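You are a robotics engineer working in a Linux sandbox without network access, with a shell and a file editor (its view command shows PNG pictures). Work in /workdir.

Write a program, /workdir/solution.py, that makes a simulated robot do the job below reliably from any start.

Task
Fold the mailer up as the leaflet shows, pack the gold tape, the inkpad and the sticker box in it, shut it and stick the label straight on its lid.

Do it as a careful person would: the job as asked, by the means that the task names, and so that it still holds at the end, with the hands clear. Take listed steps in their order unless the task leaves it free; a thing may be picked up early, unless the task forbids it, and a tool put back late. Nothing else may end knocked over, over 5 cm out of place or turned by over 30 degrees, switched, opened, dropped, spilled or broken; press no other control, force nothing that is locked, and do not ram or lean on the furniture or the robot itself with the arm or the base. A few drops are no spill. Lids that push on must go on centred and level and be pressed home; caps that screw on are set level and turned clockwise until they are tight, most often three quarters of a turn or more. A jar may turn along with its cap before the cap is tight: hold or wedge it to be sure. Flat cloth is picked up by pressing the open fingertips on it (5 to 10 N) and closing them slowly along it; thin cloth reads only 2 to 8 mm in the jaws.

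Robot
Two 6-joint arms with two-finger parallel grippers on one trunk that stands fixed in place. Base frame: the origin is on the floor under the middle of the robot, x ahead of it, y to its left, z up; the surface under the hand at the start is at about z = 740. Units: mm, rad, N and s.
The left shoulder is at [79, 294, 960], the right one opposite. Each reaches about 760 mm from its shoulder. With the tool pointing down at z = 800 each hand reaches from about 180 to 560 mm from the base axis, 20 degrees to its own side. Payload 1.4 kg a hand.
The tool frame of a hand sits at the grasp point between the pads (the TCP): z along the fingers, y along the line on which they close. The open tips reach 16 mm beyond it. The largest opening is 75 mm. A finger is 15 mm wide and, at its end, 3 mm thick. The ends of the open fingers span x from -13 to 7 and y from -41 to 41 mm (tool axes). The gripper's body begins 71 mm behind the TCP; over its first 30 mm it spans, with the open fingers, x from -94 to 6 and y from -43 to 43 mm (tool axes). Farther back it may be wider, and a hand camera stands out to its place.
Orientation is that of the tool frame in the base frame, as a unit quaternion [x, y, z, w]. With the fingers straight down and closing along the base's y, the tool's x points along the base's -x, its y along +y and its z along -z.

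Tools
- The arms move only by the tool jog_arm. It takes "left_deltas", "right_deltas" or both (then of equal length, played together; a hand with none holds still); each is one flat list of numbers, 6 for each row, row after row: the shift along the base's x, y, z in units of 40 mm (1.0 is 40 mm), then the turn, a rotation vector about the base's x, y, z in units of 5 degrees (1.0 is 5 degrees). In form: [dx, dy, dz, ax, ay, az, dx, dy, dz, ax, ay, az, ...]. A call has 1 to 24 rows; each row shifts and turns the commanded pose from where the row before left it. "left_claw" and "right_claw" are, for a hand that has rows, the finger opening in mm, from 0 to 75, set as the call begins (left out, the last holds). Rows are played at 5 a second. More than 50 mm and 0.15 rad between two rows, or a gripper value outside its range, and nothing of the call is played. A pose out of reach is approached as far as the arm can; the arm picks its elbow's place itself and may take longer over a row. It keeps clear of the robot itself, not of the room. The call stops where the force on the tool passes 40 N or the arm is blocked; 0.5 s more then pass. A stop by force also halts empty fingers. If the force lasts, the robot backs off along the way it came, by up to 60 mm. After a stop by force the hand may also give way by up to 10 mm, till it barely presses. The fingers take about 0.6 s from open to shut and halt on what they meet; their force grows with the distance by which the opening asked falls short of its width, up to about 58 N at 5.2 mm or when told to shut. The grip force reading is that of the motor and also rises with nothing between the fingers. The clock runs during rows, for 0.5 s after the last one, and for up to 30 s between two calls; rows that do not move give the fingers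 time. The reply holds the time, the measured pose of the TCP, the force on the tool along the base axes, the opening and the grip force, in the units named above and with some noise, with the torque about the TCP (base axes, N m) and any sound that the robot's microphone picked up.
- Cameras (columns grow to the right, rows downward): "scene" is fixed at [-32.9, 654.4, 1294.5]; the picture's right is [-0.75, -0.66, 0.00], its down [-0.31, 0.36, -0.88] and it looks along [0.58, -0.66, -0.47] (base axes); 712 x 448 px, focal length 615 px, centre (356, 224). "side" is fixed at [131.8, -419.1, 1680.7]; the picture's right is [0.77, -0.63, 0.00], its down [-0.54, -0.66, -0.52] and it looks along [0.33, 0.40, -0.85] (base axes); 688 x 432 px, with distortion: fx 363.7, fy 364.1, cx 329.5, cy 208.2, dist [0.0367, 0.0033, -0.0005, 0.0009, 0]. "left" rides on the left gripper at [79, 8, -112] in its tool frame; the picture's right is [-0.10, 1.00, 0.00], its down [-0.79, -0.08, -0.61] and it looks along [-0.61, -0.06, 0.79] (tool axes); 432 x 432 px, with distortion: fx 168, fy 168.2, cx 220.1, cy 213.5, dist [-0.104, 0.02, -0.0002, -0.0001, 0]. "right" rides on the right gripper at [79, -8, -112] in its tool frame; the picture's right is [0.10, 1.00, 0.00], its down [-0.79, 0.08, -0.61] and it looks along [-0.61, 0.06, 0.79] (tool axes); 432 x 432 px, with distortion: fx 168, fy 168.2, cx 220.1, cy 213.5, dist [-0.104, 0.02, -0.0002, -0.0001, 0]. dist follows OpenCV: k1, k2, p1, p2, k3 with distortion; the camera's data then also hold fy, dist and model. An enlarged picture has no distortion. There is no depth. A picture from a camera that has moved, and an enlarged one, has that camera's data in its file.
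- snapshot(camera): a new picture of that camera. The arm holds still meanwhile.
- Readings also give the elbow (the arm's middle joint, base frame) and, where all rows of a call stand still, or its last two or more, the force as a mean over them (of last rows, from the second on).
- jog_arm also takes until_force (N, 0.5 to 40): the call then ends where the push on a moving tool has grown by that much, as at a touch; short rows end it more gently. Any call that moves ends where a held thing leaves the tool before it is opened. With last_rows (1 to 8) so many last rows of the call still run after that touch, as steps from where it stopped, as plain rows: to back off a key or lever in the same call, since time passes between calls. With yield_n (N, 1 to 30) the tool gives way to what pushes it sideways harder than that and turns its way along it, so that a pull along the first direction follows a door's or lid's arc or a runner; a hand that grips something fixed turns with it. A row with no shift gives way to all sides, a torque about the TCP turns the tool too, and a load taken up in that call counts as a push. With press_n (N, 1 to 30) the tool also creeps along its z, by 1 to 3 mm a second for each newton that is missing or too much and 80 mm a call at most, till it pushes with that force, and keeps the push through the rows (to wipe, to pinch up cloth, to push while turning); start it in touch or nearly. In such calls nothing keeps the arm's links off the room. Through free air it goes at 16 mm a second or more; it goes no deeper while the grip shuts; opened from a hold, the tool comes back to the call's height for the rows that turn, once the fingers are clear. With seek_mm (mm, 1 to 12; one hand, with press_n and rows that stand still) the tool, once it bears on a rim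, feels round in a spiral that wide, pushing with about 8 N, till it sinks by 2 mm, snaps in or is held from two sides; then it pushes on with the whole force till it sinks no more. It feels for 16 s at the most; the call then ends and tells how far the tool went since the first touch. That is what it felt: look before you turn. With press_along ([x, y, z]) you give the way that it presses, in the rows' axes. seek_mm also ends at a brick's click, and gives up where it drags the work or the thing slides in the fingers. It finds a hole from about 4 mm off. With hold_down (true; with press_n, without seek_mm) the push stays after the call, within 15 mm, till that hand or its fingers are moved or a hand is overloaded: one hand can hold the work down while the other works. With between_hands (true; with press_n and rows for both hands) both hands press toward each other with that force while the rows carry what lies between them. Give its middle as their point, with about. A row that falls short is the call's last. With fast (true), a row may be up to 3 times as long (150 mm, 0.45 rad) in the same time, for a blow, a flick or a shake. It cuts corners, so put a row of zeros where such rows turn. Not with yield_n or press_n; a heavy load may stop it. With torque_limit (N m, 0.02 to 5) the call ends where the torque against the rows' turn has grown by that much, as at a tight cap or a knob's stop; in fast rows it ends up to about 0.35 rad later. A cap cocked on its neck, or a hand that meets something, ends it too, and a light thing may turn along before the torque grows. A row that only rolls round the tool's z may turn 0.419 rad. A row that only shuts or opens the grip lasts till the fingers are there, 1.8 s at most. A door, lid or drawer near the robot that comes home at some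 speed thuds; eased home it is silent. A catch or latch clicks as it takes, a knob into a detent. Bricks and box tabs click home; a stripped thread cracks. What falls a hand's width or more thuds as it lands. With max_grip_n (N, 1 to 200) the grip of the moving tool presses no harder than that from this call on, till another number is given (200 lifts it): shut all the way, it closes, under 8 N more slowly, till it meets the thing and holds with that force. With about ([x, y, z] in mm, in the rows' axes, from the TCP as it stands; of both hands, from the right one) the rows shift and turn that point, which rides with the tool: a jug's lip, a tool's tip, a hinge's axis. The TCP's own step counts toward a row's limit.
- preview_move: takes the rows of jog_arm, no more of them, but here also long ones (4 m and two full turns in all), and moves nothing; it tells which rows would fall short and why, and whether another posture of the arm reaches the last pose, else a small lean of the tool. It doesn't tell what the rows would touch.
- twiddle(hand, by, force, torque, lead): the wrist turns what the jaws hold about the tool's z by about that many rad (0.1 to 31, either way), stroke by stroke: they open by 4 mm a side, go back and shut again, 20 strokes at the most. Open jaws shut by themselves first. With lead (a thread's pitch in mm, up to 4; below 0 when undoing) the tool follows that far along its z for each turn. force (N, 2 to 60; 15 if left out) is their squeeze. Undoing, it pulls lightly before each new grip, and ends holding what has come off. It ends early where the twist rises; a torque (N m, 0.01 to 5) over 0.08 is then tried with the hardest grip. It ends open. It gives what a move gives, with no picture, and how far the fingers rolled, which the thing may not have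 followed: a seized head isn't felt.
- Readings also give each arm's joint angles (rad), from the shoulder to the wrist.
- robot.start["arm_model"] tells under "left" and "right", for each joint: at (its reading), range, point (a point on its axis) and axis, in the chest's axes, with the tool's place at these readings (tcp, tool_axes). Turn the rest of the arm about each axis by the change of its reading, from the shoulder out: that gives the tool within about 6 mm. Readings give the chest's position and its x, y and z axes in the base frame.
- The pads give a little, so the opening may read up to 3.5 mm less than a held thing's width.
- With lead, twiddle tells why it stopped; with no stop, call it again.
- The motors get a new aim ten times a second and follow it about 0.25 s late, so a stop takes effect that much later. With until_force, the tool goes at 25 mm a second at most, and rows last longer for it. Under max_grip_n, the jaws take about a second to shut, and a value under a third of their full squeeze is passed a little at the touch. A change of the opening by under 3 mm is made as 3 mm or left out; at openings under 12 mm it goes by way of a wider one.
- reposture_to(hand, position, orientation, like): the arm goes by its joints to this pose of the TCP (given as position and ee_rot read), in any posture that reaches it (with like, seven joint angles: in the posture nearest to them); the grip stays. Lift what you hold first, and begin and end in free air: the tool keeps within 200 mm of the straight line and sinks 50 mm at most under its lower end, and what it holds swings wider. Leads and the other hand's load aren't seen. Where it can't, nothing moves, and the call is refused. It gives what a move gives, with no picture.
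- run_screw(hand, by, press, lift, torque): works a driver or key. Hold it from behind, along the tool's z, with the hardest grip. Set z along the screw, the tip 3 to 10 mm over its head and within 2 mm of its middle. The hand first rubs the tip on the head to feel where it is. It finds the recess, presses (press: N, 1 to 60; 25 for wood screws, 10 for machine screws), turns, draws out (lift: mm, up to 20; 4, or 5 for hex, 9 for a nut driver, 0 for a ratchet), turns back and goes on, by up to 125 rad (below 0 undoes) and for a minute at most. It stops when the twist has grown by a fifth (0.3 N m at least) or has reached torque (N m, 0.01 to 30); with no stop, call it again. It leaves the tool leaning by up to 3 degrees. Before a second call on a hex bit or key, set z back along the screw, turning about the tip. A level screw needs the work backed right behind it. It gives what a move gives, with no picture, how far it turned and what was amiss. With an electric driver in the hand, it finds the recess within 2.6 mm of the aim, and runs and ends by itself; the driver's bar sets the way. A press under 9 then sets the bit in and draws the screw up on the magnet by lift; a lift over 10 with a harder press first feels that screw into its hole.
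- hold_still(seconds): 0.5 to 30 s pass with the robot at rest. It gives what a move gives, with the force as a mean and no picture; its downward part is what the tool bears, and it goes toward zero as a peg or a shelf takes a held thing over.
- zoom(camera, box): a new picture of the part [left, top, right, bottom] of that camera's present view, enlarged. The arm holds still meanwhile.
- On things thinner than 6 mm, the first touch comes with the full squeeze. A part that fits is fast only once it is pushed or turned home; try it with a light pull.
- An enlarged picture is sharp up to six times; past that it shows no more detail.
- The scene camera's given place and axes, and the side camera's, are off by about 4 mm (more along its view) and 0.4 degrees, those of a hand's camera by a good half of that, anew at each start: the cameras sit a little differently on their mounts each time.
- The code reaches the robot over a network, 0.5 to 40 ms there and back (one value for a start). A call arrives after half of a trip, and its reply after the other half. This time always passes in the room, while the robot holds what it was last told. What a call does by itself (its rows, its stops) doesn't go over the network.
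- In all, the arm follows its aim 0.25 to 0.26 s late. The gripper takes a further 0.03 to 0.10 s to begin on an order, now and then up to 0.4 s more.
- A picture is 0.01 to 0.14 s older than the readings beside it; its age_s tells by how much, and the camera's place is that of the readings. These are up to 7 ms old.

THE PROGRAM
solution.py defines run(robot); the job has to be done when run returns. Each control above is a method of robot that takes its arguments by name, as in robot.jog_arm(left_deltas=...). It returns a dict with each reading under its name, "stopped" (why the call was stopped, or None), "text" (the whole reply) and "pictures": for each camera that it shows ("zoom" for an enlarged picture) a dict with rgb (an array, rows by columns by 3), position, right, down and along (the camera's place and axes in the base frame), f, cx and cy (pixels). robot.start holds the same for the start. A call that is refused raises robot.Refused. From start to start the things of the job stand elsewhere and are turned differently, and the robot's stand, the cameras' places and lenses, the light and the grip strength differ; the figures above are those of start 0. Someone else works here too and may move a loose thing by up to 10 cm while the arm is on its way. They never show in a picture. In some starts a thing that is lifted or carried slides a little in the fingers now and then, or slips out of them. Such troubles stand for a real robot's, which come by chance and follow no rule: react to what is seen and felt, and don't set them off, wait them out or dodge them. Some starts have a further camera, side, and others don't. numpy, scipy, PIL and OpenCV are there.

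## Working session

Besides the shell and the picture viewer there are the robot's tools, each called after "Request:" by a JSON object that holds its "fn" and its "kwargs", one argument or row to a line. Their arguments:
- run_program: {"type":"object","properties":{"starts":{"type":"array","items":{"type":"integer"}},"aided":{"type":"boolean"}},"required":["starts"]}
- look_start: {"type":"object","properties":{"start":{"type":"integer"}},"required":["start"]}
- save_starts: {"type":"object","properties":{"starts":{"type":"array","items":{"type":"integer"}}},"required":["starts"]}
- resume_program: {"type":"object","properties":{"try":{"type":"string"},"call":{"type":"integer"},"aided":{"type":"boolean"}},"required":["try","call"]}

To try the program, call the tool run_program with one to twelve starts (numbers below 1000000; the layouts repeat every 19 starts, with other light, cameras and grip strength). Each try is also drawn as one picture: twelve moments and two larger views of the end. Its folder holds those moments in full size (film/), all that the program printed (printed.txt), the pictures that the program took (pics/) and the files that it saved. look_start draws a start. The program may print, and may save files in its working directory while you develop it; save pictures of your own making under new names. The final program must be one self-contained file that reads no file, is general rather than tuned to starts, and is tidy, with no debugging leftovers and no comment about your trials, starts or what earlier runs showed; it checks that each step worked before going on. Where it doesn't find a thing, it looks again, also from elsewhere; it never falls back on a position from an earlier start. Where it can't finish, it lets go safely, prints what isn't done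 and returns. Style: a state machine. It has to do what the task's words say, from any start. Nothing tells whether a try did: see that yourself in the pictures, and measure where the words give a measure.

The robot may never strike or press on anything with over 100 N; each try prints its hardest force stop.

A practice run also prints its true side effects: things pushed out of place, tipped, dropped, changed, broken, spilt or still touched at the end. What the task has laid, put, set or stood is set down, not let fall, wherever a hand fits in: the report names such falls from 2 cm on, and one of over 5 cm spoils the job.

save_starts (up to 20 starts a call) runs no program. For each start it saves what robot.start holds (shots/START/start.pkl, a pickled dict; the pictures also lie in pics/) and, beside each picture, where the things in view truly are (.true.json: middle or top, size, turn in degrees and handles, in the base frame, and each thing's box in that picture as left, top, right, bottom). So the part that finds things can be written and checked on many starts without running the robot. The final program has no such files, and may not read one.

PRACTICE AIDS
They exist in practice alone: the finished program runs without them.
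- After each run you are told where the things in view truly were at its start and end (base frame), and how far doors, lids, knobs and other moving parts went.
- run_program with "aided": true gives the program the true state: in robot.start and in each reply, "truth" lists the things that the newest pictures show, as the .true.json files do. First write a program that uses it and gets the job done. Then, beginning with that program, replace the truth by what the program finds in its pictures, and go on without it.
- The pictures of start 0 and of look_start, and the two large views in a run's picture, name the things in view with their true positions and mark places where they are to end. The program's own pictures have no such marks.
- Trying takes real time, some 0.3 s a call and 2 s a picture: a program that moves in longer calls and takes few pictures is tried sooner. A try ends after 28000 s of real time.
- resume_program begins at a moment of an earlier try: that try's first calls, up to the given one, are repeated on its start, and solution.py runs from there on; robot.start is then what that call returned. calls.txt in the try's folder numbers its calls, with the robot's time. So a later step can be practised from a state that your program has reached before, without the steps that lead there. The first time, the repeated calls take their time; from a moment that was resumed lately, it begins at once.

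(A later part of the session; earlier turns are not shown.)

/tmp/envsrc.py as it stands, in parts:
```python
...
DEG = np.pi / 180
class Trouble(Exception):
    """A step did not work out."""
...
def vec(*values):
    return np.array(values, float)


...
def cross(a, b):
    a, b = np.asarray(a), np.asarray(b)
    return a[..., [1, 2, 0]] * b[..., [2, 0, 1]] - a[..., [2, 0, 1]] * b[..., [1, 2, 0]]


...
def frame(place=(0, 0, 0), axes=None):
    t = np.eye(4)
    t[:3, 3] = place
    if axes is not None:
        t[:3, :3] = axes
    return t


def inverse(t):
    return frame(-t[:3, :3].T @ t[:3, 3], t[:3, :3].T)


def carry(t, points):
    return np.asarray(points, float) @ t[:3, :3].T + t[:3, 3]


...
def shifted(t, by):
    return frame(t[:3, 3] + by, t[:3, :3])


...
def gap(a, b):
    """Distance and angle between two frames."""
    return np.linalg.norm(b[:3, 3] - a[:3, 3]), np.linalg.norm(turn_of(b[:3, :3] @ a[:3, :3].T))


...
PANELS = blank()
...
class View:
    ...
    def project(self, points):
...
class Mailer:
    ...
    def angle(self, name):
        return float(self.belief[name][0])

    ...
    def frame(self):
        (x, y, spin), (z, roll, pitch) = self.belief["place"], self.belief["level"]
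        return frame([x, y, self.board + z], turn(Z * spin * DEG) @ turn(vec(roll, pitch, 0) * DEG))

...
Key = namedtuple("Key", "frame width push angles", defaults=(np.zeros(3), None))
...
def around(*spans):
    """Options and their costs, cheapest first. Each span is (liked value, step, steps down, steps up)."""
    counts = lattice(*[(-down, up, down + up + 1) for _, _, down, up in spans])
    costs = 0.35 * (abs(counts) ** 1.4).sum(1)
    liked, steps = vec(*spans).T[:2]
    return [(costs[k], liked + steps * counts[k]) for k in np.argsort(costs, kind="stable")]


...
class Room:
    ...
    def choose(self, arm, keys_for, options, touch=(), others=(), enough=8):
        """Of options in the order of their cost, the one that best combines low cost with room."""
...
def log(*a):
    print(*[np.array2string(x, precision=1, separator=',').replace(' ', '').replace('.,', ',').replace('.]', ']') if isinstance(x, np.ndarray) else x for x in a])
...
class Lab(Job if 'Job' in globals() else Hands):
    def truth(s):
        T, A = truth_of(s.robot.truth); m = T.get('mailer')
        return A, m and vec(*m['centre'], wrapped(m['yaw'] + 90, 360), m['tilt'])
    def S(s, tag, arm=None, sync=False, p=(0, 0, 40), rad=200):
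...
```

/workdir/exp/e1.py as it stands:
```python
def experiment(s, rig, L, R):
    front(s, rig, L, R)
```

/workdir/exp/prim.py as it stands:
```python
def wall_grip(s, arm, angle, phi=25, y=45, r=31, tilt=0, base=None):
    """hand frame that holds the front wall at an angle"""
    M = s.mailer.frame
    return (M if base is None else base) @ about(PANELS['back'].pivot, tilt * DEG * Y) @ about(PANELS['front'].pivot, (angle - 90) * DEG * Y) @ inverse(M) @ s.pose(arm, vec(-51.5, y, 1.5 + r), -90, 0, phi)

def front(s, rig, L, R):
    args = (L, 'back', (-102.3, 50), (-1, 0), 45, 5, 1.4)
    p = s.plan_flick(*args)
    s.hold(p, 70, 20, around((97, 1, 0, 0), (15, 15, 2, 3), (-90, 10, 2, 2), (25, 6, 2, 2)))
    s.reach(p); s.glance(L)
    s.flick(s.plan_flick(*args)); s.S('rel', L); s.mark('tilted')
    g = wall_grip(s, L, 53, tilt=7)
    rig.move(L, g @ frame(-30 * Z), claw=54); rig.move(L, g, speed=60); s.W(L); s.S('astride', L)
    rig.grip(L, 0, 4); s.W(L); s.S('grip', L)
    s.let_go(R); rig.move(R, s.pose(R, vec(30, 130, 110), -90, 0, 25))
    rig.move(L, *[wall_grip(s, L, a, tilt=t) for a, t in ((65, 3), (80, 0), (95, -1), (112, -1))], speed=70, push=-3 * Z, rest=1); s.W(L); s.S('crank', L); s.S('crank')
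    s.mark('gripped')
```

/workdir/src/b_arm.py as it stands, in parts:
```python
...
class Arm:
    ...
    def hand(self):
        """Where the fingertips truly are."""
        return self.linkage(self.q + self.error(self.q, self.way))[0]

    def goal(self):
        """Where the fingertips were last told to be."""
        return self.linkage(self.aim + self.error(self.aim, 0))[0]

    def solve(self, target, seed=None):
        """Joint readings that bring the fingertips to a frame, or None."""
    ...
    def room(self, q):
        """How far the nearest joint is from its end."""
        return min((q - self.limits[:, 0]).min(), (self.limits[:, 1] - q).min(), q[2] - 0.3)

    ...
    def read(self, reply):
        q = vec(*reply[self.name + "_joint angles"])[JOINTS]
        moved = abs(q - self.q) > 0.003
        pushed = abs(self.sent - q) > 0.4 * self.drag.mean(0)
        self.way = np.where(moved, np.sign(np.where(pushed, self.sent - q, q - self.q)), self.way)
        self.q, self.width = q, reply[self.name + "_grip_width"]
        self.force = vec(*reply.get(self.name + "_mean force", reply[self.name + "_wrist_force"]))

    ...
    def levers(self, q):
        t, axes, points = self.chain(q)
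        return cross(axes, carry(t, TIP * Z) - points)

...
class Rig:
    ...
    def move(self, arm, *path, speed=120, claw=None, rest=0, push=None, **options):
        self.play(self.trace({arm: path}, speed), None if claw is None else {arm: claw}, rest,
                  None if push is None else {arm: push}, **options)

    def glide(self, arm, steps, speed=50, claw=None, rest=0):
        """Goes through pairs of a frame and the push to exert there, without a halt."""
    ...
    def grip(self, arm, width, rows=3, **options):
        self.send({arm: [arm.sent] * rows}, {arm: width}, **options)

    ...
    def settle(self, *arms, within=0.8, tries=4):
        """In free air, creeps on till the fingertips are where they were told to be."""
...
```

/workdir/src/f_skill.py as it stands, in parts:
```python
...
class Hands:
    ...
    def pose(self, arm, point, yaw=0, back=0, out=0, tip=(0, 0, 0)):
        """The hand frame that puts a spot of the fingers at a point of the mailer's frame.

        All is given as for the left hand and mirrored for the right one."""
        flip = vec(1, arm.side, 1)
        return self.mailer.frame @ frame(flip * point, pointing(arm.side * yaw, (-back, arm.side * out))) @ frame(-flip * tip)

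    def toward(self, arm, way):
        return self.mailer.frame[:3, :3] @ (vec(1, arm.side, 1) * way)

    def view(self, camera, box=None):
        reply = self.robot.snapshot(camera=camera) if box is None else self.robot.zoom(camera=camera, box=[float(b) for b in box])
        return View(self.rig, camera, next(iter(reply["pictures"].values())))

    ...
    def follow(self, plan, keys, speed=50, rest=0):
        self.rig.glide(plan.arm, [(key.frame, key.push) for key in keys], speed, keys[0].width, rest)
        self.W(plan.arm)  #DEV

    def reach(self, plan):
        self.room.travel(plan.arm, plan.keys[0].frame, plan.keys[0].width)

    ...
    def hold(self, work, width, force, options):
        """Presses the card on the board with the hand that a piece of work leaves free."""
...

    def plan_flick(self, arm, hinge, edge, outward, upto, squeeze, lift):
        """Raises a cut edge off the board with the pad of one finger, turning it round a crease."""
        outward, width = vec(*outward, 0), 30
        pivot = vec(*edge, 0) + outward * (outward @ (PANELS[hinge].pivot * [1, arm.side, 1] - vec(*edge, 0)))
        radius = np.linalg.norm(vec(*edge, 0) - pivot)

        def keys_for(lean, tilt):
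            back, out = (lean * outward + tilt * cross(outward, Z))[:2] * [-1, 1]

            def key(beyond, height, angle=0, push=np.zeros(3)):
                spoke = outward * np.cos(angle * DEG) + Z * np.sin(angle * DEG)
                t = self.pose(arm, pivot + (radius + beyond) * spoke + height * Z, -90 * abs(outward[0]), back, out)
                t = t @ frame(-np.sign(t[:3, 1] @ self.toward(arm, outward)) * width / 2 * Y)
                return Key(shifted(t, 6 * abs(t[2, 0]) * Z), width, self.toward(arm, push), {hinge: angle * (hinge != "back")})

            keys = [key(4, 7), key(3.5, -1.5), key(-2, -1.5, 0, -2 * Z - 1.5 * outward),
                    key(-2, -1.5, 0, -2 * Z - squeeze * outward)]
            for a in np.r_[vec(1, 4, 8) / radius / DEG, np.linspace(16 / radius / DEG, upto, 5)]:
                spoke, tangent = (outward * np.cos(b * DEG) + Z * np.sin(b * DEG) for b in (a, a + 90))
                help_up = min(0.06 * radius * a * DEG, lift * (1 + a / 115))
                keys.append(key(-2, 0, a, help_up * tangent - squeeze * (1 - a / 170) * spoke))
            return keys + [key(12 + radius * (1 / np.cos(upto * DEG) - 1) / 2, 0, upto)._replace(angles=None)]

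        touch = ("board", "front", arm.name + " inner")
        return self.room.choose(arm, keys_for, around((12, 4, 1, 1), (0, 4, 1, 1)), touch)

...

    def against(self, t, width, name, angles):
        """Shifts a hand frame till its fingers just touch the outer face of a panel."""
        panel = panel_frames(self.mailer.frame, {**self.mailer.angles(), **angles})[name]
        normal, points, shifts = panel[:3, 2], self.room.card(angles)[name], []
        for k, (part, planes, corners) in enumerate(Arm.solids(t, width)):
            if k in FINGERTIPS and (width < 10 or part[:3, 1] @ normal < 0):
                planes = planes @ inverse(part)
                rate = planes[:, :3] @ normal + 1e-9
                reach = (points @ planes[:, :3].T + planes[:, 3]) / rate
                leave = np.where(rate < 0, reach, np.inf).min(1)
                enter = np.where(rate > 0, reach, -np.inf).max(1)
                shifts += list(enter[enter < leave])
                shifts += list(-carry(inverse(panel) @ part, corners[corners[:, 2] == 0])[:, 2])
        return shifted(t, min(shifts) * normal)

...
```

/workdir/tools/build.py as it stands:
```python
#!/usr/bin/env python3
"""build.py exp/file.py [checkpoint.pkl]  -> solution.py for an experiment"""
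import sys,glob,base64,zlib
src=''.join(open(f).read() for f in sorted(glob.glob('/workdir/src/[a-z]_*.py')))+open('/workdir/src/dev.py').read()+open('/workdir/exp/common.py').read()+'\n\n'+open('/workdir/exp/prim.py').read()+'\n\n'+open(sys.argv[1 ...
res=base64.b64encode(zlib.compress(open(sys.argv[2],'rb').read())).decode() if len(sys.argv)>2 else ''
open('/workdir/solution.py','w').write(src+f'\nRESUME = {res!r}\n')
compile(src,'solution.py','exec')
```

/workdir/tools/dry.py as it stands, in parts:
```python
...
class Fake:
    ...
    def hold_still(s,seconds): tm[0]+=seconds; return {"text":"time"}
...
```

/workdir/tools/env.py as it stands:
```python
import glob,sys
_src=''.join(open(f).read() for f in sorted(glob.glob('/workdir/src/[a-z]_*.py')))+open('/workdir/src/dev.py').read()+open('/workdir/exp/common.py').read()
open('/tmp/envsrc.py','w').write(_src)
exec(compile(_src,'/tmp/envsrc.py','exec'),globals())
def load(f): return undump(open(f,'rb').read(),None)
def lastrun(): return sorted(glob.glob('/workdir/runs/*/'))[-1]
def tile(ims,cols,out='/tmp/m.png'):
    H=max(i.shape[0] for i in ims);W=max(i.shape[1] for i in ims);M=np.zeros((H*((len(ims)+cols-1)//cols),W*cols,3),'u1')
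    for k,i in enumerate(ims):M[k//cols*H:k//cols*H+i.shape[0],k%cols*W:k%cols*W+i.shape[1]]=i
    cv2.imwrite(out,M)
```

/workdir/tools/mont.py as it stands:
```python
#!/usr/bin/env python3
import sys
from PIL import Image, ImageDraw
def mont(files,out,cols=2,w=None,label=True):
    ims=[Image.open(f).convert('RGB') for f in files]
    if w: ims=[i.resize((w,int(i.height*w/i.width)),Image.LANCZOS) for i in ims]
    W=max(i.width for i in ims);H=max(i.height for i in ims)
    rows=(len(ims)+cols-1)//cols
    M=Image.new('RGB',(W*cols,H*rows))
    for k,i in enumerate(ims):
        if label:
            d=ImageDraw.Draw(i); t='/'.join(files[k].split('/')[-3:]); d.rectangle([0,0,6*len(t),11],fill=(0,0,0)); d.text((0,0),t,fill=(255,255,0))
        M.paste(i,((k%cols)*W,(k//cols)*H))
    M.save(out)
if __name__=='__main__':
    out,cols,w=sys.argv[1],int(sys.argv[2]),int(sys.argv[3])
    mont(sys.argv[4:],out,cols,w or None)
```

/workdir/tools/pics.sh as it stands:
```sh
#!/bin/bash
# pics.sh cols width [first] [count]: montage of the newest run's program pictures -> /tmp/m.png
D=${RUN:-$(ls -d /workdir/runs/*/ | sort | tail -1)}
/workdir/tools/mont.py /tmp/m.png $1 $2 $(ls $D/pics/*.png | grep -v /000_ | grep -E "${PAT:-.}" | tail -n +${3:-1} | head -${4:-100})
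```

Request:
{"fn": "resume_program", "kwargs": {
  "try": "027_start3",
  "call": 11,
  "aided": true
}}

```text
start 3: the program ran to its end; ended at 53 s after 30 calls; force stops 0; side effects: none; picture: runs/036_start3/film.png
truly, at the start (base frame, mm): mailer middle [411.0, 23.0, 753.0], turned -89.0 degrees; gold tape middle [512.0, 368.0, 760.0], turned -58.0 degrees; mailer inside top [415.0, 23.0, 755.0], turned -89.0 degrees; inkpad middle [635.0, 299.0, 760.0], turned -61.0 degrees; sticker box middle [556.0, 181.0, 760.0], turned 89.0 degrees; label middle [520.0, -266.0, 827.0], turned -89.0 degrees; mailer right front ear middle [337.0, -88.0, 753.0], turned to -0.0 degrees (shut 90.0, open 0.0); mailer front wall middle [334.0, 21.0, 753.0], turned to 0.0 degrees (shut 90.0, open 0.0); mailer right outer wall middle [413.0, -94.0, 753.0], turned to 0.0 degrees (shut 90.0, open 0.0); mailer right wall top middle [413.0, -123.0, 753.0], turned to -0.0 degrees (shut 90.0, open 0.0); mailer right inner wall middle [414.0, -151.0, 753.0], turned to -0.0 degrees (shut 90.0, open 0.0); mailer left front ear middle [334.0, 131.0, 753.0], turned to -0.0 degrees (shut 90.0, open 0.0); mailer right back ear middle [488.0, -86.0, 753.0], turned to 0.0 degrees (shut 90.0, open 0.0); mailer back wall middle [488.0, 24.0, 753.0], turned to -0.0 degrees (shut 90.0, open 0.0); blue project board middle [484.0, 24.0, 746.0], turned -89.0 degrees; mailer left outer wall middle [409.0, 139.0, 753.0], turned to 0.0 degrees (shut 90.0, open 0.0)
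truly, at the end (base frame, mm): mailer middle [411.0, 23.0, 753.0], turned -89.0 degrees; gold tape middle [512.0, 368.0, 760.0], turned -58.0 degrees; mailer inside top [415.0, 23.0, 755.0], turned -89.0 degrees; inkpad middle [635.0, 299.0, 760.0], turned -61.0 degrees; sticker box middle [556.0, 181.0, 760.0], turned 89.0 degrees; label middle [520.0, -266.0, 827.0], turned -89.0 degrees; mailer left front ear middle [334.0, 131.0, 754.0], turned to -0.0 degrees (shut 90.0, open 0.0); mailer front wall middle [335.0, 22.0, 754.0], turned to 0.3 degrees (shut 90.0, open 0.0); mailer left outer wall middle [410.0, 139.0, 754.0], turned to 0.4 degrees (shut 90.0, open 0.0); mailer left wall top middle [409.0, 168.0, 754.0], turned to -0.0 degrees (shut 90.0, open 0.0); mailer right wall top middle [413.0, -123.0, 754.0], turned to -0.0 degrees (shut 90.0, open 0.0); mailer right outer wall middle [413.0, -94.0, 754.0], turned to 0.3 degrees (shut 90.0, open 0.0); mailer right inner wall middle [414.0, -151.0, 754.0], turned to -0.0 degrees (shut 90.0, open 0.0); mailer left inner wall middle [409.0, 196.0, 754.0], turned to -0.0 degrees (shut 90.0, open 0.0); mailer left back ear middle [485.0, 133.0, 754.0], turned to 0.0 degrees (shut 90.0, open 0.0); blue project board middle [484.0, 24.0, 746.0], turned -89.0 degrees
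truly, parts that move: mailer right front ear turns from 90 (shut) to 0 (open) degrees: -0 at the start, -0 to -0 on the way, -0 at the end; mailer front wall turns from 90 (shut) to 0 (open) degrees: 0 at the start, 0 to 0.6 on the way, 0.3 at the end; mailer right outer wall turns from 90 (shut) to 0 (open) degrees: 0 at the start, 0 to 0.6 on the way, 0.3 at the end; mailer right wall top turns from 90 (shut) to 0 (open) degrees: -0 at the start, -0 to -0 on the way, -0 at the end; mailer right inner wall turns from 90 (shut) to 0 (open) degrees: -0 at the start, -0 to -0 on the way, -0 at the end; mailer left front ear turns from 90 (shut) to 0 (open) degrees: -0 at the start, -0 to -0 on the way, -0 at the end; mailer right back ear turns from 90 (shut) to 0 (open) degrees: 0 at the start, 0 to 0 on the way, 0 at the end; mailer back wall turns from 90 (shut) to 0 (open) degrees: -0 at the start, -0 to 3.8 on the way, 0 at the end
plan l [12,0] room 7 table 1
plan r [97,30,-90,37] room 9 other arm 7
     r [92.7,-32,3.1] miss [-4.3,-2,-2] F [-2,-1,18] w 70.0
#19 saw left (126, 129)  err [0.2,-0.3,-0.1]
plan l [12,0] room 7 table 3
     l [-94.3,50.5,3.3] miss [-3.2,0.5,1.7] F [0,-1,8] w 30.2
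     l [-85.7,52.1,3.9] miss [-0,2,2.3] F [-6,2,2] w 30.8
     l [-84.5,51.7,8.6] miss [1,1.7,-2.4] F [-5,-0,-2] w 30.8
     l [-84.2,52.4,15.9] miss [0.6,2.3,-3] F [-5,-0,-3] w 30.8
     l [-22.8,44.3,113] miss [18.4,-5.7,2.6] F [-2,1,-2] w 30.4
#28 flicked  [411,23,754,1,0]
     l [-71.8,51.7,142.7] miss [1.8,1.7,-0.1] F [2,-2,0] w 30.4
#30 rel  [411,23,754,1,0]
CHECKPOINT tilted 30 t 39.5
     l [-68.4,47.2,38] miss [-2.2,2.2,-2.9] F [-2,3,1] w 54.2
#33 astride  [411,23,754,1,0]
     l [-67.9,46.6,37.8] miss [-1.7,1.6,-3] F [-2,1,1] w 0.0
#35 grip  [411,23,754,1,0]
     l [-40.8,50.1,21.2] miss [-0.4,5.1,-7.5] F [-4,1,1] w 0.0
#40 crank  [411,23,753,1,0]
#41 crank  [411,23,753,1,0]
CHECKPOINT gripped 41 t 52.7
```

```bash
cd /workdir && grep -v '^[ .-]*$' runs/034_start3/printed.txt | cut -c1-150; cat runs/036_start3/calls.txt | cut -c1-420 | sed -n 20,28p
```

```text
plan l [12,0] room 7 table 1
plan r [97,30,-90,37] room 10 other arm 6
     r [92.9,-32.1,3.3] miss [-4.1,-2.1,-1.8] F [0,-1,19] w 70.0
#17 saw left (124, 128)  err [0.1,-0.3,-0.1]
CHECKPOINT held 17 t 23.1
down [-107.5,50.8,0.2] card 0.0 [-2,-1,7]
sq [-100.6,51.8,0.2] card 0.0 [-4,3,4]
1 [-99.6,52,1.7] card 0.0 [-3,-0,-1]
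4 [-99.4,51.7,2.1] card 0.3 [-3,1,-2]
4 [-99.4,51.7,2.1] card 0.3 [-3,0,-2]
8 [-99.8,52.3,4.6] card 3.0 [-2,-1,-2]
8 [-99.7,52.1,4.9] card 3.0 [-3,0,-2]
12 [-99.7,52,9.6] card 7.5 [-2,1,-1]
16 [-99,51.9,14.4] card 12.0 [-2,-0,-3]
16 [-98.9,51.8,14.7] card 12.6 [-3,1,-3]
down [-108.3,51.4,0.2] card 1.0 [-1,-1,6]
sq [-99.3,51.8,0.6] card 0.9 [-5,2,3]
1 [-98.2,52.1,2.2] card 0.9 [-6,0,-2]
4 [-98.5,52.5,2.2] card 1.2 [-5,0,-2]
4 [-98.3,52.7,2.3] card 1.2 [-5,0,-2]
8 [-98,52.7,6] card 4.9 [-4,1,-3]
8 [-98.3,53.1,6] card 4.9 [-5,-0,-2]
12 [-98.1,52.8,9.7] card 8.1 [-6,1,-2]
16 [-97.7,52.9,15.4] card 14.3 [-4,1,-2]
16 [-98,53.3,15.4] card 14.6 [-5,1,-2]
20 26.7 s jog_arm
21 27.6 s jog_arm
22 28.5 s jog_arm
23 29.6 s jog_arm
24 31.0 s jog_arm
25 33.1 s jog_arm
26 34.2 s jog_arm
27 38.2 s jog_arm
28 38.2 s snapshot
```

```bash
cd /workdir && cat > /tmp/a.py <<'E'
exec(open('/workdir/tools/env.py').read())
s,n=load('/workdir/runs/034_start3/ck_held.pkl')
L=s.left
p=s.plan_flick(L, 'back', (-102.3, 50), (-1, 0), 45, 5, 1.4)
q=None;qs=[]
for k in p.keys:
    q=L.solve(k.frame,q);qs.append(q)
print(np.round(1000*np.diff(qs,axis=0),1))
print(L.drag*1000)
print(np.round(L.levers(qs[7])))
print(np.round(qs[7],2))
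E
python3 /tmp/a.py
```

```text
plan l [12,0] room 7 table 3
[[  -0.6   23.7    5.9  -29.9   -0.1   -0.6]
 [ -13.     8.8  -14.8    4.    -1.4  -13.1]
 [  -0.     0.     0.     0.    -0.    -0. ]
 [  -0.2   -6.7   -2.     8.7   -0.    -0.2]
 [  -0.3   -7.8   -2.6   10.5   -0.    -0.3]
 [  -0.6  -10.2   -3.9   14.1   -0.1   -0.6]
 [  -1.9  -19.1   -9.5   28.5   -0.2   -2. ]
 [ -12.9  -51.5  -44.6   94.6   -1.4  -12.9]
 [ -22.   -32.1  -64.2   93.4   -2.5  -22.1]
 [ -29.6  -11.3  -81.7   88.9   -3.5  -29.7]
 [ -35.3    9.5  -97.    82.7   -4.3  -35.4]
 [  66.5 -108.4   13.3  105.5    8.    66.7]]
[[ 8.1 20.3 17.4 11.2 13.2 14.1]
 [ 7.5 20.4 14.7 12.  13.5 12.4]]
[[-249. -258.   -0.]
 [-109.  146. -334.]
 [-249.  332. -210.]
 [-151.  201.  -18.]
 [ 133.  115.   56.]
 [ -42.   -2.  -12.]]
[ 0.9  0.5  2.   0.4  1.8 -0.6]
```

```bash
cd /workdir && cat > exp/e2.py <<'E'
def experiment(s, rig, L, R):
    Mx = s.mailer.frame[:3, 0]; w = 30
    def f(b, z, lean): return s.pose(L, vec(-102.3 - b + 154 - np.sqrt(154**2 - max(z, 0)**2), 50, z), -90, lean, 0) @ frame(w / 2 * Y)
    def say(tag, pic=0):
        if pic:
            v = s.fixed['scene']; u = v.project(carry(L.hand(), -w / 2 * Y)); s.view('scene', np.r_[u - [24, 16], u + [24, 16]])
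        s.view('left'); A, _ = s.truth()
        log(tag, carry(inverse(s.mailer.frame) @ L.hand(), -w / 2 * Y), 'card %.1f' % ((A.get('back', 0) * 154 + A.get('front', 0) * 51 + A.get('lid', 0) * 205) * DEG), L.force.round())
    def engage(lean, sq):
        rig.move(L, f(7, 8, lean), f(4, 6, lean), claw=w, push=0 * Z); rig.settle(L)
        rig.move(L, f(3.5, -1.5, lean), speed=20)
        rig.glide(L, [(f(-2, -1.5, lean), 1.5 * Mx - 2 * Z)] + [(f(-2, -1.5, lean), sq * Mx - 4 * Z)] * 2, 15); say('sq')
    def flat():
        rig.move(L, shifted(L.goal(), -15 * Mx), push=0 * Z); say('rel')
    engage(10, 5)
    for z in (3, 8): rig.glide(L, [(f(-2, z, 10), 5 * Mx + z * .06 * Z)] * 2, 15)
    say(8); flat()
    engage(18, 5)
    for z in (3, 8, 12, 16, 20, 24, 28, 32, 40):
        rig.glide(L, [(f(-2, z, 18), 5 * Mx + min(z * .06, 1.5) * Z)] * 2, 30); say(z, z in (12, 24))
    flat()
E
tools/build.py exp/e2.py runs/034_start3/ck_held.pkl
```

```text
(no output)
```

Request:
{"fn": "resume_program", "kwargs": {
  "try": "034_start3",
  "call": 17,
  "aided": true
}}

```text
start 3: the program ran to its end; ended at 49 s after 41 calls; force stops 0; side effects: swap box back is still touched; swap box lid is still touched; picture: runs/037_start3/film.png
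truly, at the start (base frame, mm): mailer middle [411.0, 23.0, 753.0], turned -89.0 degrees; gold tape middle [512.0, 368.0, 760.0], turned -58.0 degrees; mailer inside top [415.0, 23.0, 755.0], turned -89.0 degrees; inkpad middle [635.0, 299.0, 760.0], turned -61.0 degrees; sticker box middle [556.0, 181.0, 760.0], turned 89.0 degrees; label middle [520.0, -266.0, 827.0], turned -89.0 degrees; mailer right front ear middle [337.0, -88.0, 753.0], turned to -0.0 degrees (shut 90.0, open 0.0); mailer front wall middle [334.0, 21.0, 753.0], turned to 0.0 degrees (shut 90.0, open 0.0); mailer right outer wall middle [413.0, -94.0, 753.0], turned to 0.0 degrees (shut 90.0, open 0.0); mailer right wall top middle [413.0, -123.0, 753.0], turned to -0.0 degrees (shut 90.0, open 0.0); mailer right inner wall middle [414.0, -151.0, 753.0], turned to -0.0 degrees (shut 90.0, open 0.0); mailer left front ear middle [334.0, 131.0, 753.0], turned to -0.0 degrees (shut 90.0, open 0.0); mailer right back ear middle [488.0, -86.0, 753.0], turned to 0.0 degrees (shut 90.0, open 0.0); mailer back wall middle [488.0, 24.0, 753.0], turned to -0.0 degrees (shut 90.0, open 0.0); blue project board middle [484.0, 24.0, 746.0], turned -89.0 degrees; mailer left outer wall middle [409.0, 139.0, 753.0], turned to 0.0 degrees (shut 90.0, open 0.0)
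truly, at the end (base frame, mm): mailer middle [412.0, 23.0, 753.0], turned -89.0 degrees; gold tape middle [512.0, 368.0, 760.0], turned -58.0 degrees; mailer inside top [416.0, 23.0, 755.0], turned -89.0 degrees; inkpad middle [635.0, 299.0, 760.0], turned -61.0 degrees; sticker box middle [556.0, 181.0, 760.0], turned 89.0 degrees; label middle [520.0, -266.0, 827.0], turned -89.0 degrees; mailer back wall middle [489.0, 24.0, 753.0], turned to -0.0 degrees (shut 90.0, open 0.0); blue project board middle [484.0, 24.0, 746.0], turned -89.0 degrees; mailer lid middle [564.0, 25.0, 753.0], turned to 0.0 degrees (shut 90.0, open 0.0); mailer right back ear middle [489.0, -86.0, 754.0], turned to 0.0 degrees (shut 90.0, open 0.0); mailer front wall middle [335.0, 22.0, 754.0], turned to 0.5 degrees (shut 90.0, open 0.0); mailer right lid wing middle [566.0, -73.0, 754.0], turned to 0.1 degrees (shut 90.0, open 0.0); mailer left front ear middle [335.0, 132.0, 754.0], turned to -0.0 degrees (shut 90.0, open 0.0); mailer right outer wall middle [413.0, -94.0, 754.0], turned to 0.4 degrees (shut 90.0, open 0.0); mailer left outer wall middle [410.0, 139.0, 754.0], turned to 0.4 degrees (shut 90.0, open 0.0); mailer tuck flap middle [636.0, 25.0, 753.0], turned to 0.0 degrees (shut 90.0, open 0.0)
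truly, parts that move: mailer right front ear turns from 90 (shut) to 0 (open) degrees: -0 at the start, -0 to -0 on the way, -0 at the end; mailer front wall turns from 90 (shut) to 0 (open) degrees: 0 at the start, 0 to 4 on the way, 0.5 at the end; mailer right outer wall turns from 90 (shut) to 0 (open) degrees: 0 at the start, 0 to 1.5 on the way, 0.4 at the end; mailer right wall top turns from 90 (shut) to 0 (open) degrees: -0 at the start, -0 to -0 on the way, -0 at the end; mailer right inner wall turns from 90 (shut) to 0 (open) degrees: -0 at the start, -0 to -0 on the way, -0 at the end; mailer left front ear turns from 90 (shut) to 0 (open) degrees: -0 at the start, -0 to -0 on the way, -0 at the end; mailer right back ear turns from 90 (shut) to 0 (open) degrees: 0 at the start, 0 to 0 on the way, 0 at the end; mailer back wall turns from 90 (shut) to 0 (open) degrees: -0 at the start, -0 to 12.7 on the way, -0 at the end
sq [-100,52.2,0.4] card 0.0 [-6,2,5]
8 [-98.5,52.5,5.4] card 3.0 [-5,-0,-2]
rel [-112.4,49.7,6] card 1.1 [3,-2,-2]
sq [-100.3,52.4,0.8] card 1.1 [-6,3,6]
3 [-99.5,53.2,2] card 1.1 [-5,1,-1]
8 [-98.5,52.6,7.3] card 5.4 [-4,-0,-2]
12 [-98.6,52.5,11.2] card 9.7 [-5,1,-3]
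16 [-98.1,52.8,14.5] card 13.1 [-5,0,-2]
20 [-97.9,53,18.5] card 17.0 [-5,1,-2]
24 [-97.3,53.2,23.3] card 22.2 [-5,0,-3]
28 [-96.4,53.6,27.9] card 26.4 [-5,-0,-2]
32 [-95.6,53.6,30.9] card 29.8 [-4,0,-3]
40 [-94.3,53.3,38.9] card 38.1 [-6,0,-2]
rel [-106.6,50.2,40.9] card 0.4 [2,-1,0]
```

```bash
cd /workdir && python3 - <<'E'
s=open('src/f_skill.py').read()
old=s[s.index("    def plan_flick("):s.index("    def against(")]
new='''    def plan_flick(self, arm, hinge, edge, outward, upto, lift, lean=17, squeeze=5):
        """Raises a cut edge off the board with the pad of one finger, turning it round a crease."""
        outward, width = vec(*outward, 0), 30
        pivot = vec(*edge, 0) + outward * (outward @ (PANELS[hinge].pivot * [1, arm.side, 1] - vec(*edge, 0)))
        radius = np.linalg.norm(vec(*edge, 0) - pivot)

        def keys_for(lean, tilt):
            back, out = (lean * outward + tilt * cross(outward, Z))[:2] * [-1, 1]

            def key(beyond, height, angle=0, push=np.zeros(3)):
                spoke = outward * np.cos(angle * DEG) + Z * np.sin(angle * DEG)
                t = self.pose(arm, pivot + (radius + beyond) * spoke + height * Z, -90 * abs(outward[0]), back, out)
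                t = t @ frame(-np.sign(t[:3, 1] @ self.toward(arm, outward)) * width / 2 * Y)
                return Key(shifted(t, 6 * abs(t[2, 0]) * Z), width, self.toward(arm, push), {hinge: angle * (hinge != "back")})

            keys = [key(4.5, 7), key(3.5, -1.5), key(-2, -1.5, 0, -2 * Z - 1.5 * outward),
                    key(-2, -1.5, 0, -4 * Z - squeeze * outward)]
            for a in np.r_[vec(3, 8, 13) / radius / DEG, np.linspace(20 / radius / DEG, upto, 4)]:
                spoke, tangent = (outward * np.cos(b * DEG) + Z * np.sin(b * DEG) for b in (a, a + 90))
                keys.append(key(-2, 0, a, min(0.06 * radius * a * DEG, lift) * tangent - squeeze * (1 - a / 170) * spoke))
            return keys + [key(12 + radius * (1 / np.cos(upto * DEG) - 1) / 2, 0, upto)._replace(angles=None)]

        touch = ("board", "front", arm.name + " inner")
        return self.room.choose(arm, keys_for, around((lean, 3, 1, 1), (0, 4, 1, 1)), touch)

    def flick(self, *what):
        """A first small lift leaves the edge a little off the board, so that the pad then gets a sure hold."""
        for attempt in range(5):
            plan = self.plan_flick(*what, lean=17 if attempt % 2 else 11)
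            arm, keys = plan.arm, plan.keys
            self.reach(plan)
            self.rig.settle(arm, within=1.2, tries=3)
            self.follow(plan, keys[1:2], 20)
            self.follow(plan, keys[2:4] + keys[3:4], 15)
            for key in keys[4:-1] if attempt else keys[4:6]:
                self.follow(plan, [key], 40 if attempt else 15, 1)
                if gap(arm.hand(), arm.goal())[0] > 9:
                    break
            else:
                if attempt:
                    self.S("flicked", arm)  #DEV
                    return self.follow(plan, keys[-1:], 100, 1)
            self.rig.move(arm, shifted(arm.goal(), 3 * Z - 2 * keys[3].push * [1, 1, 0]), push=np.zeros(3))
        raise Trouble("the card's edge slips off the finger")

'''
s=s.replace(old,new)
open('src/f_skill.py','w').write(s)
s=open('exp/prim.py').read().replace("45, 5, 1.4","45, 1.6").replace("s.flick(s.plan_flick(*args))","s.flick(*args)")
open('exp/prim.py','w').write(s)
E
tools/build.py exp/e1.py runs/027_start3/ck_cal.pkl && tools/dry.py 3
```

```text
plan l [17,0] room 7 table 1
plan r [97,30,-90,37] room 12 table 1
plan l [11,0] room 7 table 1
plan l [17,0] room 7 table 1
dry done 43 s; cpu 1
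```

Request:
{"fn": "resume_program", "kwargs": {
  "try": "027_start3",
  "call": 11,
  "aided": true
}}

```text
start 3: the program ran to its end; ended at 63 s after 37 calls; force stops 0; side effects: swap box front is still touched; picture: runs/038_start3/film.png
truly, at the start (base frame, mm): mailer middle [411.0, 23.0, 753.0], turned -89.0 degrees; gold tape middle [512.0, 368.0, 760.0], turned -58.0 degrees; mailer inside top [415.0, 23.0, 755.0], turned -89.0 degrees; inkpad middle [635.0, 299.0, 760.0], turned -61.0 degrees; sticker box middle [556.0, 181.0, 760.0], turned 89.0 degrees; label middle [520.0, -266.0, 827.0], turned -89.0 degrees; mailer right front ear middle [337.0, -88.0, 753.0], turned to -0.0 degrees (shut 90.0, open 0.0); mailer front wall middle [334.0, 21.0, 753.0], turned to 0.0 degrees (shut 90.0, open 0.0); mailer right outer wall middle [413.0, -94.0, 753.0], turned to 0.0 degrees (shut 90.0, open 0.0); mailer right wall top middle [413.0, -123.0, 753.0], turned to -0.0 degrees (shut 90.0, open 0.0); mailer right inner wall middle [414.0, -151.0, 753.0], turned to -0.0 degrees (shut 90.0, open 0.0); mailer left front ear middle [334.0, 131.0, 753.0], turned to -0.0 degrees (shut 90.0, open 0.0); mailer right back ear middle [488.0, -86.0, 753.0], turned to 0.0 degrees (shut 90.0, open 0.0); mailer back wall middle [488.0, 24.0, 753.0], turned to -0.0 degrees (shut 90.0, open 0.0); blue project board middle [484.0, 24.0, 746.0], turned -89.0 degrees; mailer left outer wall middle [409.0, 139.0, 753.0], turned to 0.0 degrees (shut 90.0, open 0.0)
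truly, at the end (base frame, mm): mailer middle [430.0, 20.0, 754.0], turned -90.0 degrees; gold tape middle [512.0, 368.0, 760.0], turned -58.0 degrees; mailer inside top [434.0, 20.0, 756.0], turned -90.0 degrees; inkpad middle [635.0, 299.0, 760.0], turned -61.0 degrees; sticker box middle [556.0, 181.0, 760.0], turned 89.0 degrees; label middle [520.0, -266.0, 827.0], turned -89.0 degrees; mailer front wall middle [385.0, 20.0, 778.0], turned to 105.2 degrees (shut 90.0, open 0.0); mailer left front ear middle [384.0, 129.0, 777.0], turned to -0.0 degrees (shut 90.0, open 0.0); mailer left outer wall middle [430.0, 136.0, 754.0], turned to 1.0 degrees (shut 90.0, open 0.0); mailer left wall top middle [429.0, 165.0, 754.0], turned to -0.0 degrees (shut 90.0, open 0.0); mailer right front ear middle [386.0, -90.0, 778.0], turned to -0.0 degrees (shut 90.0, open 0.0); blue project board middle [484.0, 24.0, 746.0], turned -89.0 degrees; mailer right wall top middle [431.0, -126.0, 756.0], turned to -0.0 degrees (shut 90.0, open 0.0); mailer right outer wall middle [431.0, -97.0, 755.0], turned to 1.0 degrees (shut 90.0, open 0.0); mailer right inner wall middle [431.0, -154.0, 756.0], turned to -0.0 degrees (shut 90.0, open 0.0); mailer right back ear middle [506.0, -89.0, 760.0], turned to 0.0 degrees (shut 90.0, open 0.0)
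truly, parts that move: mailer right front ear turns from 90 (shut) to 0 (open) degrees: -0 at the start, -0 to -0 on the way, -0 at the end; mailer front wall turns from 90 (shut) to 0 (open) degrees: 0 at the start, 0 to 105.2 on the way, 105.2 at the end; mailer right outer wall turns from 90 (shut) to 0 (open) degrees: 0 at the start, 0 to 2.2 on the way, 1 at the end; mailer right wall top turns from 90 (shut) to 0 (open) degrees: -0 at the start, -0 to -0 on the way, -0 at the end; mailer right inner wall turns from 90 (shut) to 0 (open) degrees: -0 at the start, -0 to -0 on the way, -0 at the end; mailer left front ear turns from 90 (shut) to 0 (open) degrees: -0 at the start, -0 to -0 on the way, -0 at the end; mailer right back ear turns from 90 (shut) to 0 (open) degrees: 0 at the start, 0 to 0 on the way, 0 at the end; mailer back wall turns from 90 (shut) to 0 (open) degrees: -0 at the start, -0 to 41.9 on the way, 10.6 at the end
plan l [17,0] room 7 table 1
plan r [97,30,-90,37] room 12 table 1
     r [96.3,-34.1,3.8] miss [-0.7,-4.1,-1.3] F [-0,-0,19] w 70.0
#17 saw left (150, 156)  err [0.1,-0.5,-0.1]
plan l [11,0] room 7 table 2
     l [-94.2,53.1,2.6] miss [-3.1,3.1,1.3] F [-1,-1,6] w 30.4
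     l [-85.3,52.9,3] miss [0.3,2.9,1.6] F [-5,2,4] w 30.6
     l [-84.2,53.6,4.5] miss [1.4,3.5,-1.3] F [-4,0,-2] w 30.8
     l [-84.6,53.5,7.3] miss [0.8,3.5,-3.5] F [-4,-1,-2] w 30.8
plan l [17,0] room 7 table 3
     l [-95.3,53,4.8] miss [-3.8,3,1.9] F [-2,0,7] w 30.4
     l [-86.6,52.1,4.8] miss [-0.6,2.1,1.9] F [-5,1,6] w 30.6
     l [-84.8,53.6,6.3] miss [1.2,3.6,-1] F [-4,0,-2] w 30.6
     l [-84.5,53.1,9.4] miss [1.2,3.1,-2.9] F [-4,0,-3] w 30.8
     l [-83.9,53.2,14.1] miss [1.5,3.2,-3.1] F [-4,0,-3] w 30.6
     l [-83.5,52.5,22.6] miss [1.1,2.5,-1.5] F [-4,1,-3] w 30.6
     l [-77.6,53.2,52.2] miss [-0.7,3.2,-4] F [-4,-0,-2] w 30.8
     l [-64.8,53.7,81.6] miss [-2.6,3.7,-4.3] F [-5,-0,-2] w 30.8
     l [-42.2,52.7,109.3] miss [-0.7,2.7,-2.5] F [-6,3,0] w 30.6
#35 flicked front=5 back=42 RO=2 [425,23,788,1,42]
     l [-73.9,50.3,143.2] miss [0,0.3,-0.9] F [1,2,-2] w 30.4
#37 rel back=11 [413,23,763,1,11]
CHECKPOINT tilted 37 t 45.7
     l [-70.6,49.1,35.8] miss [-4.4,4.1,-5.1] F [-1,1,1] w 54.2
#40 astride back=11 [413,23,763,1,11]
     l [-64.3,46.9,39.3] miss [2,1.9,-1.6] F [-3,3,3] w 2.8
#42 grip front=48 back=10 RO=2 [412,23,762,1,10]
     l [-26.2,42.7,27.4] miss [14.2,-2.3,-1.2] F [-2,1,3] w 2.8
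#47 crank front=105 [430,20,754,0,0]
#48 crank front=105 [430,20,754,0,0]
CHECKPOINT gripped 48 t 63.0
```

```bash
cd /workdir && ls runs/038_start3/pics | tail -20 | tr '\n' ' '; tools/pics.sh 3 400 2 6
```

```text
014_right.json 014_right.png 022_left.json 022_left.png 043_left.json 043_left.png 045_left.json 045_left.png 049_left.json 049_left.png 052_left.json 052_left.png 058_left.json 058_left.png 059_zoom.json 059_zoom.png 
```

View /tmp/m.png

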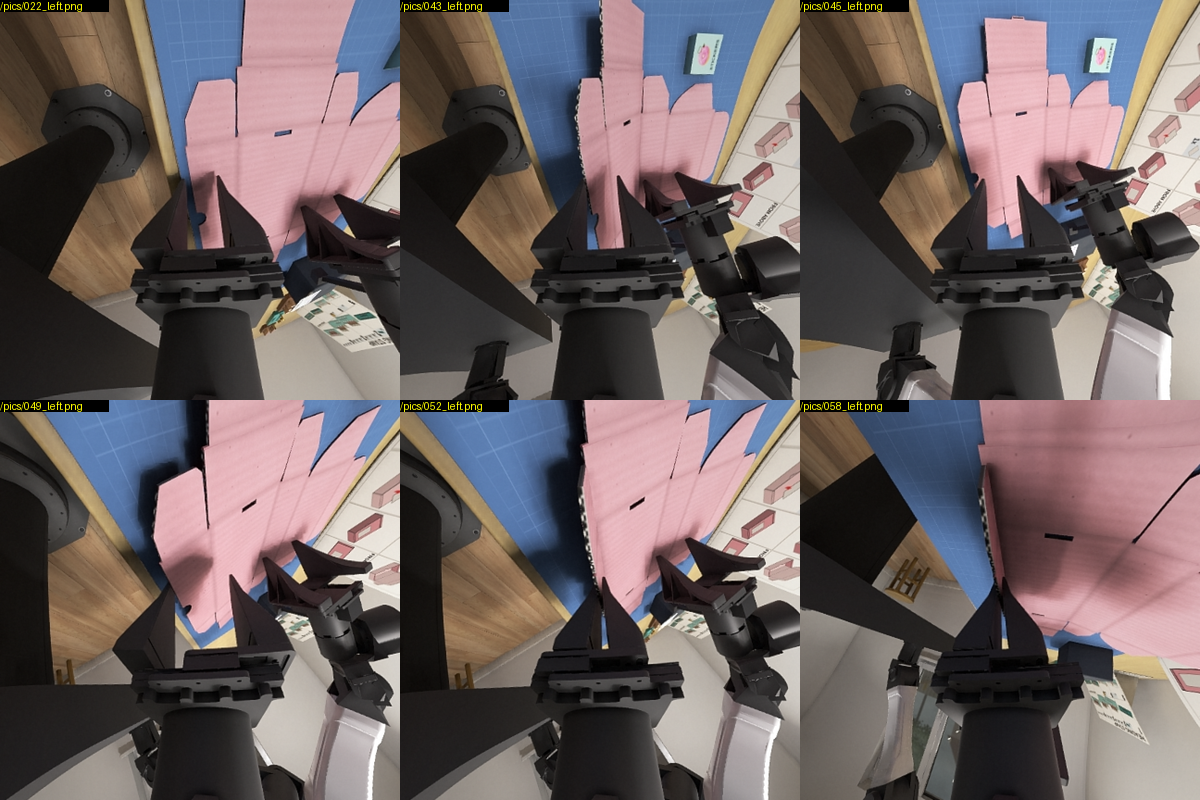

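```bash
cd /workdir && cat > exp/e1.py <<'E'
def experiment(s, rig, L, R):
    s.S('start', L, sync=True)
    def release(tag):
        rig.move(L, wall_grip(s, L, 90), claw=60, push=0 * Z, rest=2); s.S(tag, L, sync=True)
    release('after 3 s')
    for a, t in ((112, 10), (112, 30), (112, 60), (125, 0.5), (125, 10), (125, 30)):
        rig.move(L, wall_grip(s, L, s.mailer.angle('front'))); rig.settle(L); rig.grip(L, 0, 4)
        rig.move(L, *[wall_grip(s, L, b, tilt=-1) for b in (85, 100, a)], speed=70, push=-3 * Z - 1.5 * X, rest=1); s.S('crank %d' % a, L, sync=True)
        while t > 0: s.robot.hold_still(seconds=min(t, 30)); t -= 30
        release('after')
E
tools/build.py exp/e1.py runs/038_start3/ck_gripped.pkl
```

```text
(no output)
```

Request:
{"fn": "resume_program", "kwargs": {
  "try": "038_start3",
  "call": 48,
  "aided": true
}}

```text
start 3: the program ran to its end; ended at 205 s after 35 calls; force stops 0; side effects: swap box front is still touched; picture: runs/039_start3/film.png
truly, at the start (base frame, mm): mailer middle [411.0, 23.0, 753.0], turned -89.0 degrees; gold tape middle [512.0, 368.0, 760.0], turned -58.0 degrees; mailer inside top [415.0, 23.0, 755.0], turned -89.0 degrees; inkpad middle [635.0, 299.0, 760.0], turned -61.0 degrees; sticker box middle [556.0, 181.0, 760.0], turned 89.0 degrees; label middle [520.0, -266.0, 827.0], turned -89.0 degrees; mailer right front ear middle [337.0, -88.0, 753.0], turned to -0.0 degrees (shut 90.0, open 0.0); mailer front wall middle [334.0, 21.0, 753.0], turned to 0.0 degrees (shut 90.0, open 0.0); mailer right outer wall middle [413.0, -94.0, 753.0], turned to 0.0 degrees (shut 90.0, open 0.0); mailer right wall top middle [413.0, -123.0, 753.0], turned to -0.0 degrees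 (shut 90.0, open 0.0); mailer right inner wall middle [414.0, -151.0, 753.0], turned to -0.0 degrees (shut 90.0, open 0.0); mailer left front ear middle [334.0, 131.0, 753.0], turned to -0.0 degrees (shut 90.0, open 0.0); mailer right back ear middle [488.0, -86.0, 753.0], turned to 0.0 degrees (shut 90.0, open 0.0); mailer back wall middle [488.0, 24.0, 753.0], turned to -0.0 degrees (shut 90.0, open 0.0); blue project board middle [484.0, 24.0, 746.0], turned -89.0 degrees; mailer left outer wall middle [409.0, 139.0, 753.0], turned to 0.0 degrees (shut 90.0, open 0.0)
truly, at the end (base frame, mm): mailer middle [468.0, 19.0, 759.0], turned -96.0 degrees; gold tape middle [512.0, 368.0, 760.0], turned -58.0 degrees; mailer inside top [472.0, 19.0, 760.0], turned -96.0 degrees; inkpad middle [635.0, 299.0, 760.0], turned -61.0 degrees; sticker box middle [563.0, 179.0, 760.0], turned 86.0 degrees; label middle [520.0, -266.0, 827.0], turned -89.0 degrees; mailer front wall middle [406.0, 26.0, 786.0], turned to 58.0 degrees (shut 90.0, open 0.0); mailer left front ear middle [417.0, 135.0, 786.0], turned to -0.0 degrees (shut 90.0, open 0.0); mailer left outer wall middle [480.0, 135.0, 759.0], turned to -0.1 degrees (shut 90.0, open 0.0); blue project board middle [484.0, 24.0, 746.0], turned -89.0 degrees; mailer right front ear middle [395.0, -83.0, 785.0], turned to -0.0 degrees (shut 90.0, open 0.0); mailer right wall top middle [454.0, -125.0, 759.0], turned to -0.0 degrees (shut 90.0, open 0.0); mailer left wall top middle [483.0, 164.0, 759.0], turned to -0.0 degrees (shut 90.0, open 0.0); mailer right outer wall middle [456.0, -96.0, 759.0], turned to 0.4 degrees (shut 90.0, open 0.0); mailer right inner wall middle [451.0, -153.0, 759.0], turned to -0.0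 degrees (shut 90.0, open 0.0); mailer left inner wall middle [486.0, 192.0, 759.0], turned to -0.0 degrees (shut 90.0, open 0.0)
truly, parts that move: mailer right front ear turns from 90 (shut) to 0 (open) degrees: -0 at the start, -0 to -0 on the way, -0 at the end; mailer front wall turns from 90 (shut) to 0 (open) degrees: 0 at the start, 0 to 110 on the way, 58 at the end; mailer right outer wall turns from 90 (shut) to 0 (open) degrees: 0 at the start, 0 to 2.2 on the way, 0.4 at the end; mailer right wall top turns from 90 (shut) to 0 (open) degrees: -0 at the start, -0 to -0 on the way, -0 at the end; mailer right inner wall turns from 90 (shut) to 0 (open) degrees: -0 at the start, -0 to -0 on the way, -0 at the end; mailer left front ear turns from 90 (shut) to 0 (open) degrees: -0 at the start, -0 to -0 on the way, -0 at the end; mailer right back ear turns from 90 (shut) to 0 (open) degrees: 0 at the start, 0 to 0 on the way, 0 at the end; mailer back wall turns from 90 (shut) to 0 (open) degrees: -0 at the start, -0 to 41.9 on the way, 13.6 at the end
#49 start front=105 [430,20,754,0,0]
#51 after 3 s front=52 [440,21,755,-2,2]
#56 crank 112 front=108 back=13 [449,19,754,-3,0]
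#59 after front=63 [452,20,765,-4,13]
#67 crank 112 front=107 back=14 [458,17,756,-4,3]
#70 after front=62 [463,17,765,-5,13]
#75 crank 112 front=108 back=14 [466,17,755,-5,1]
#79 after front=64 [471,19,765,-6,13]
<run_path>.Trouble: the left hand cannot reach [442.  67. 777.] [('experiment', 1304), ('move', 392), ('trace', 366)]
```

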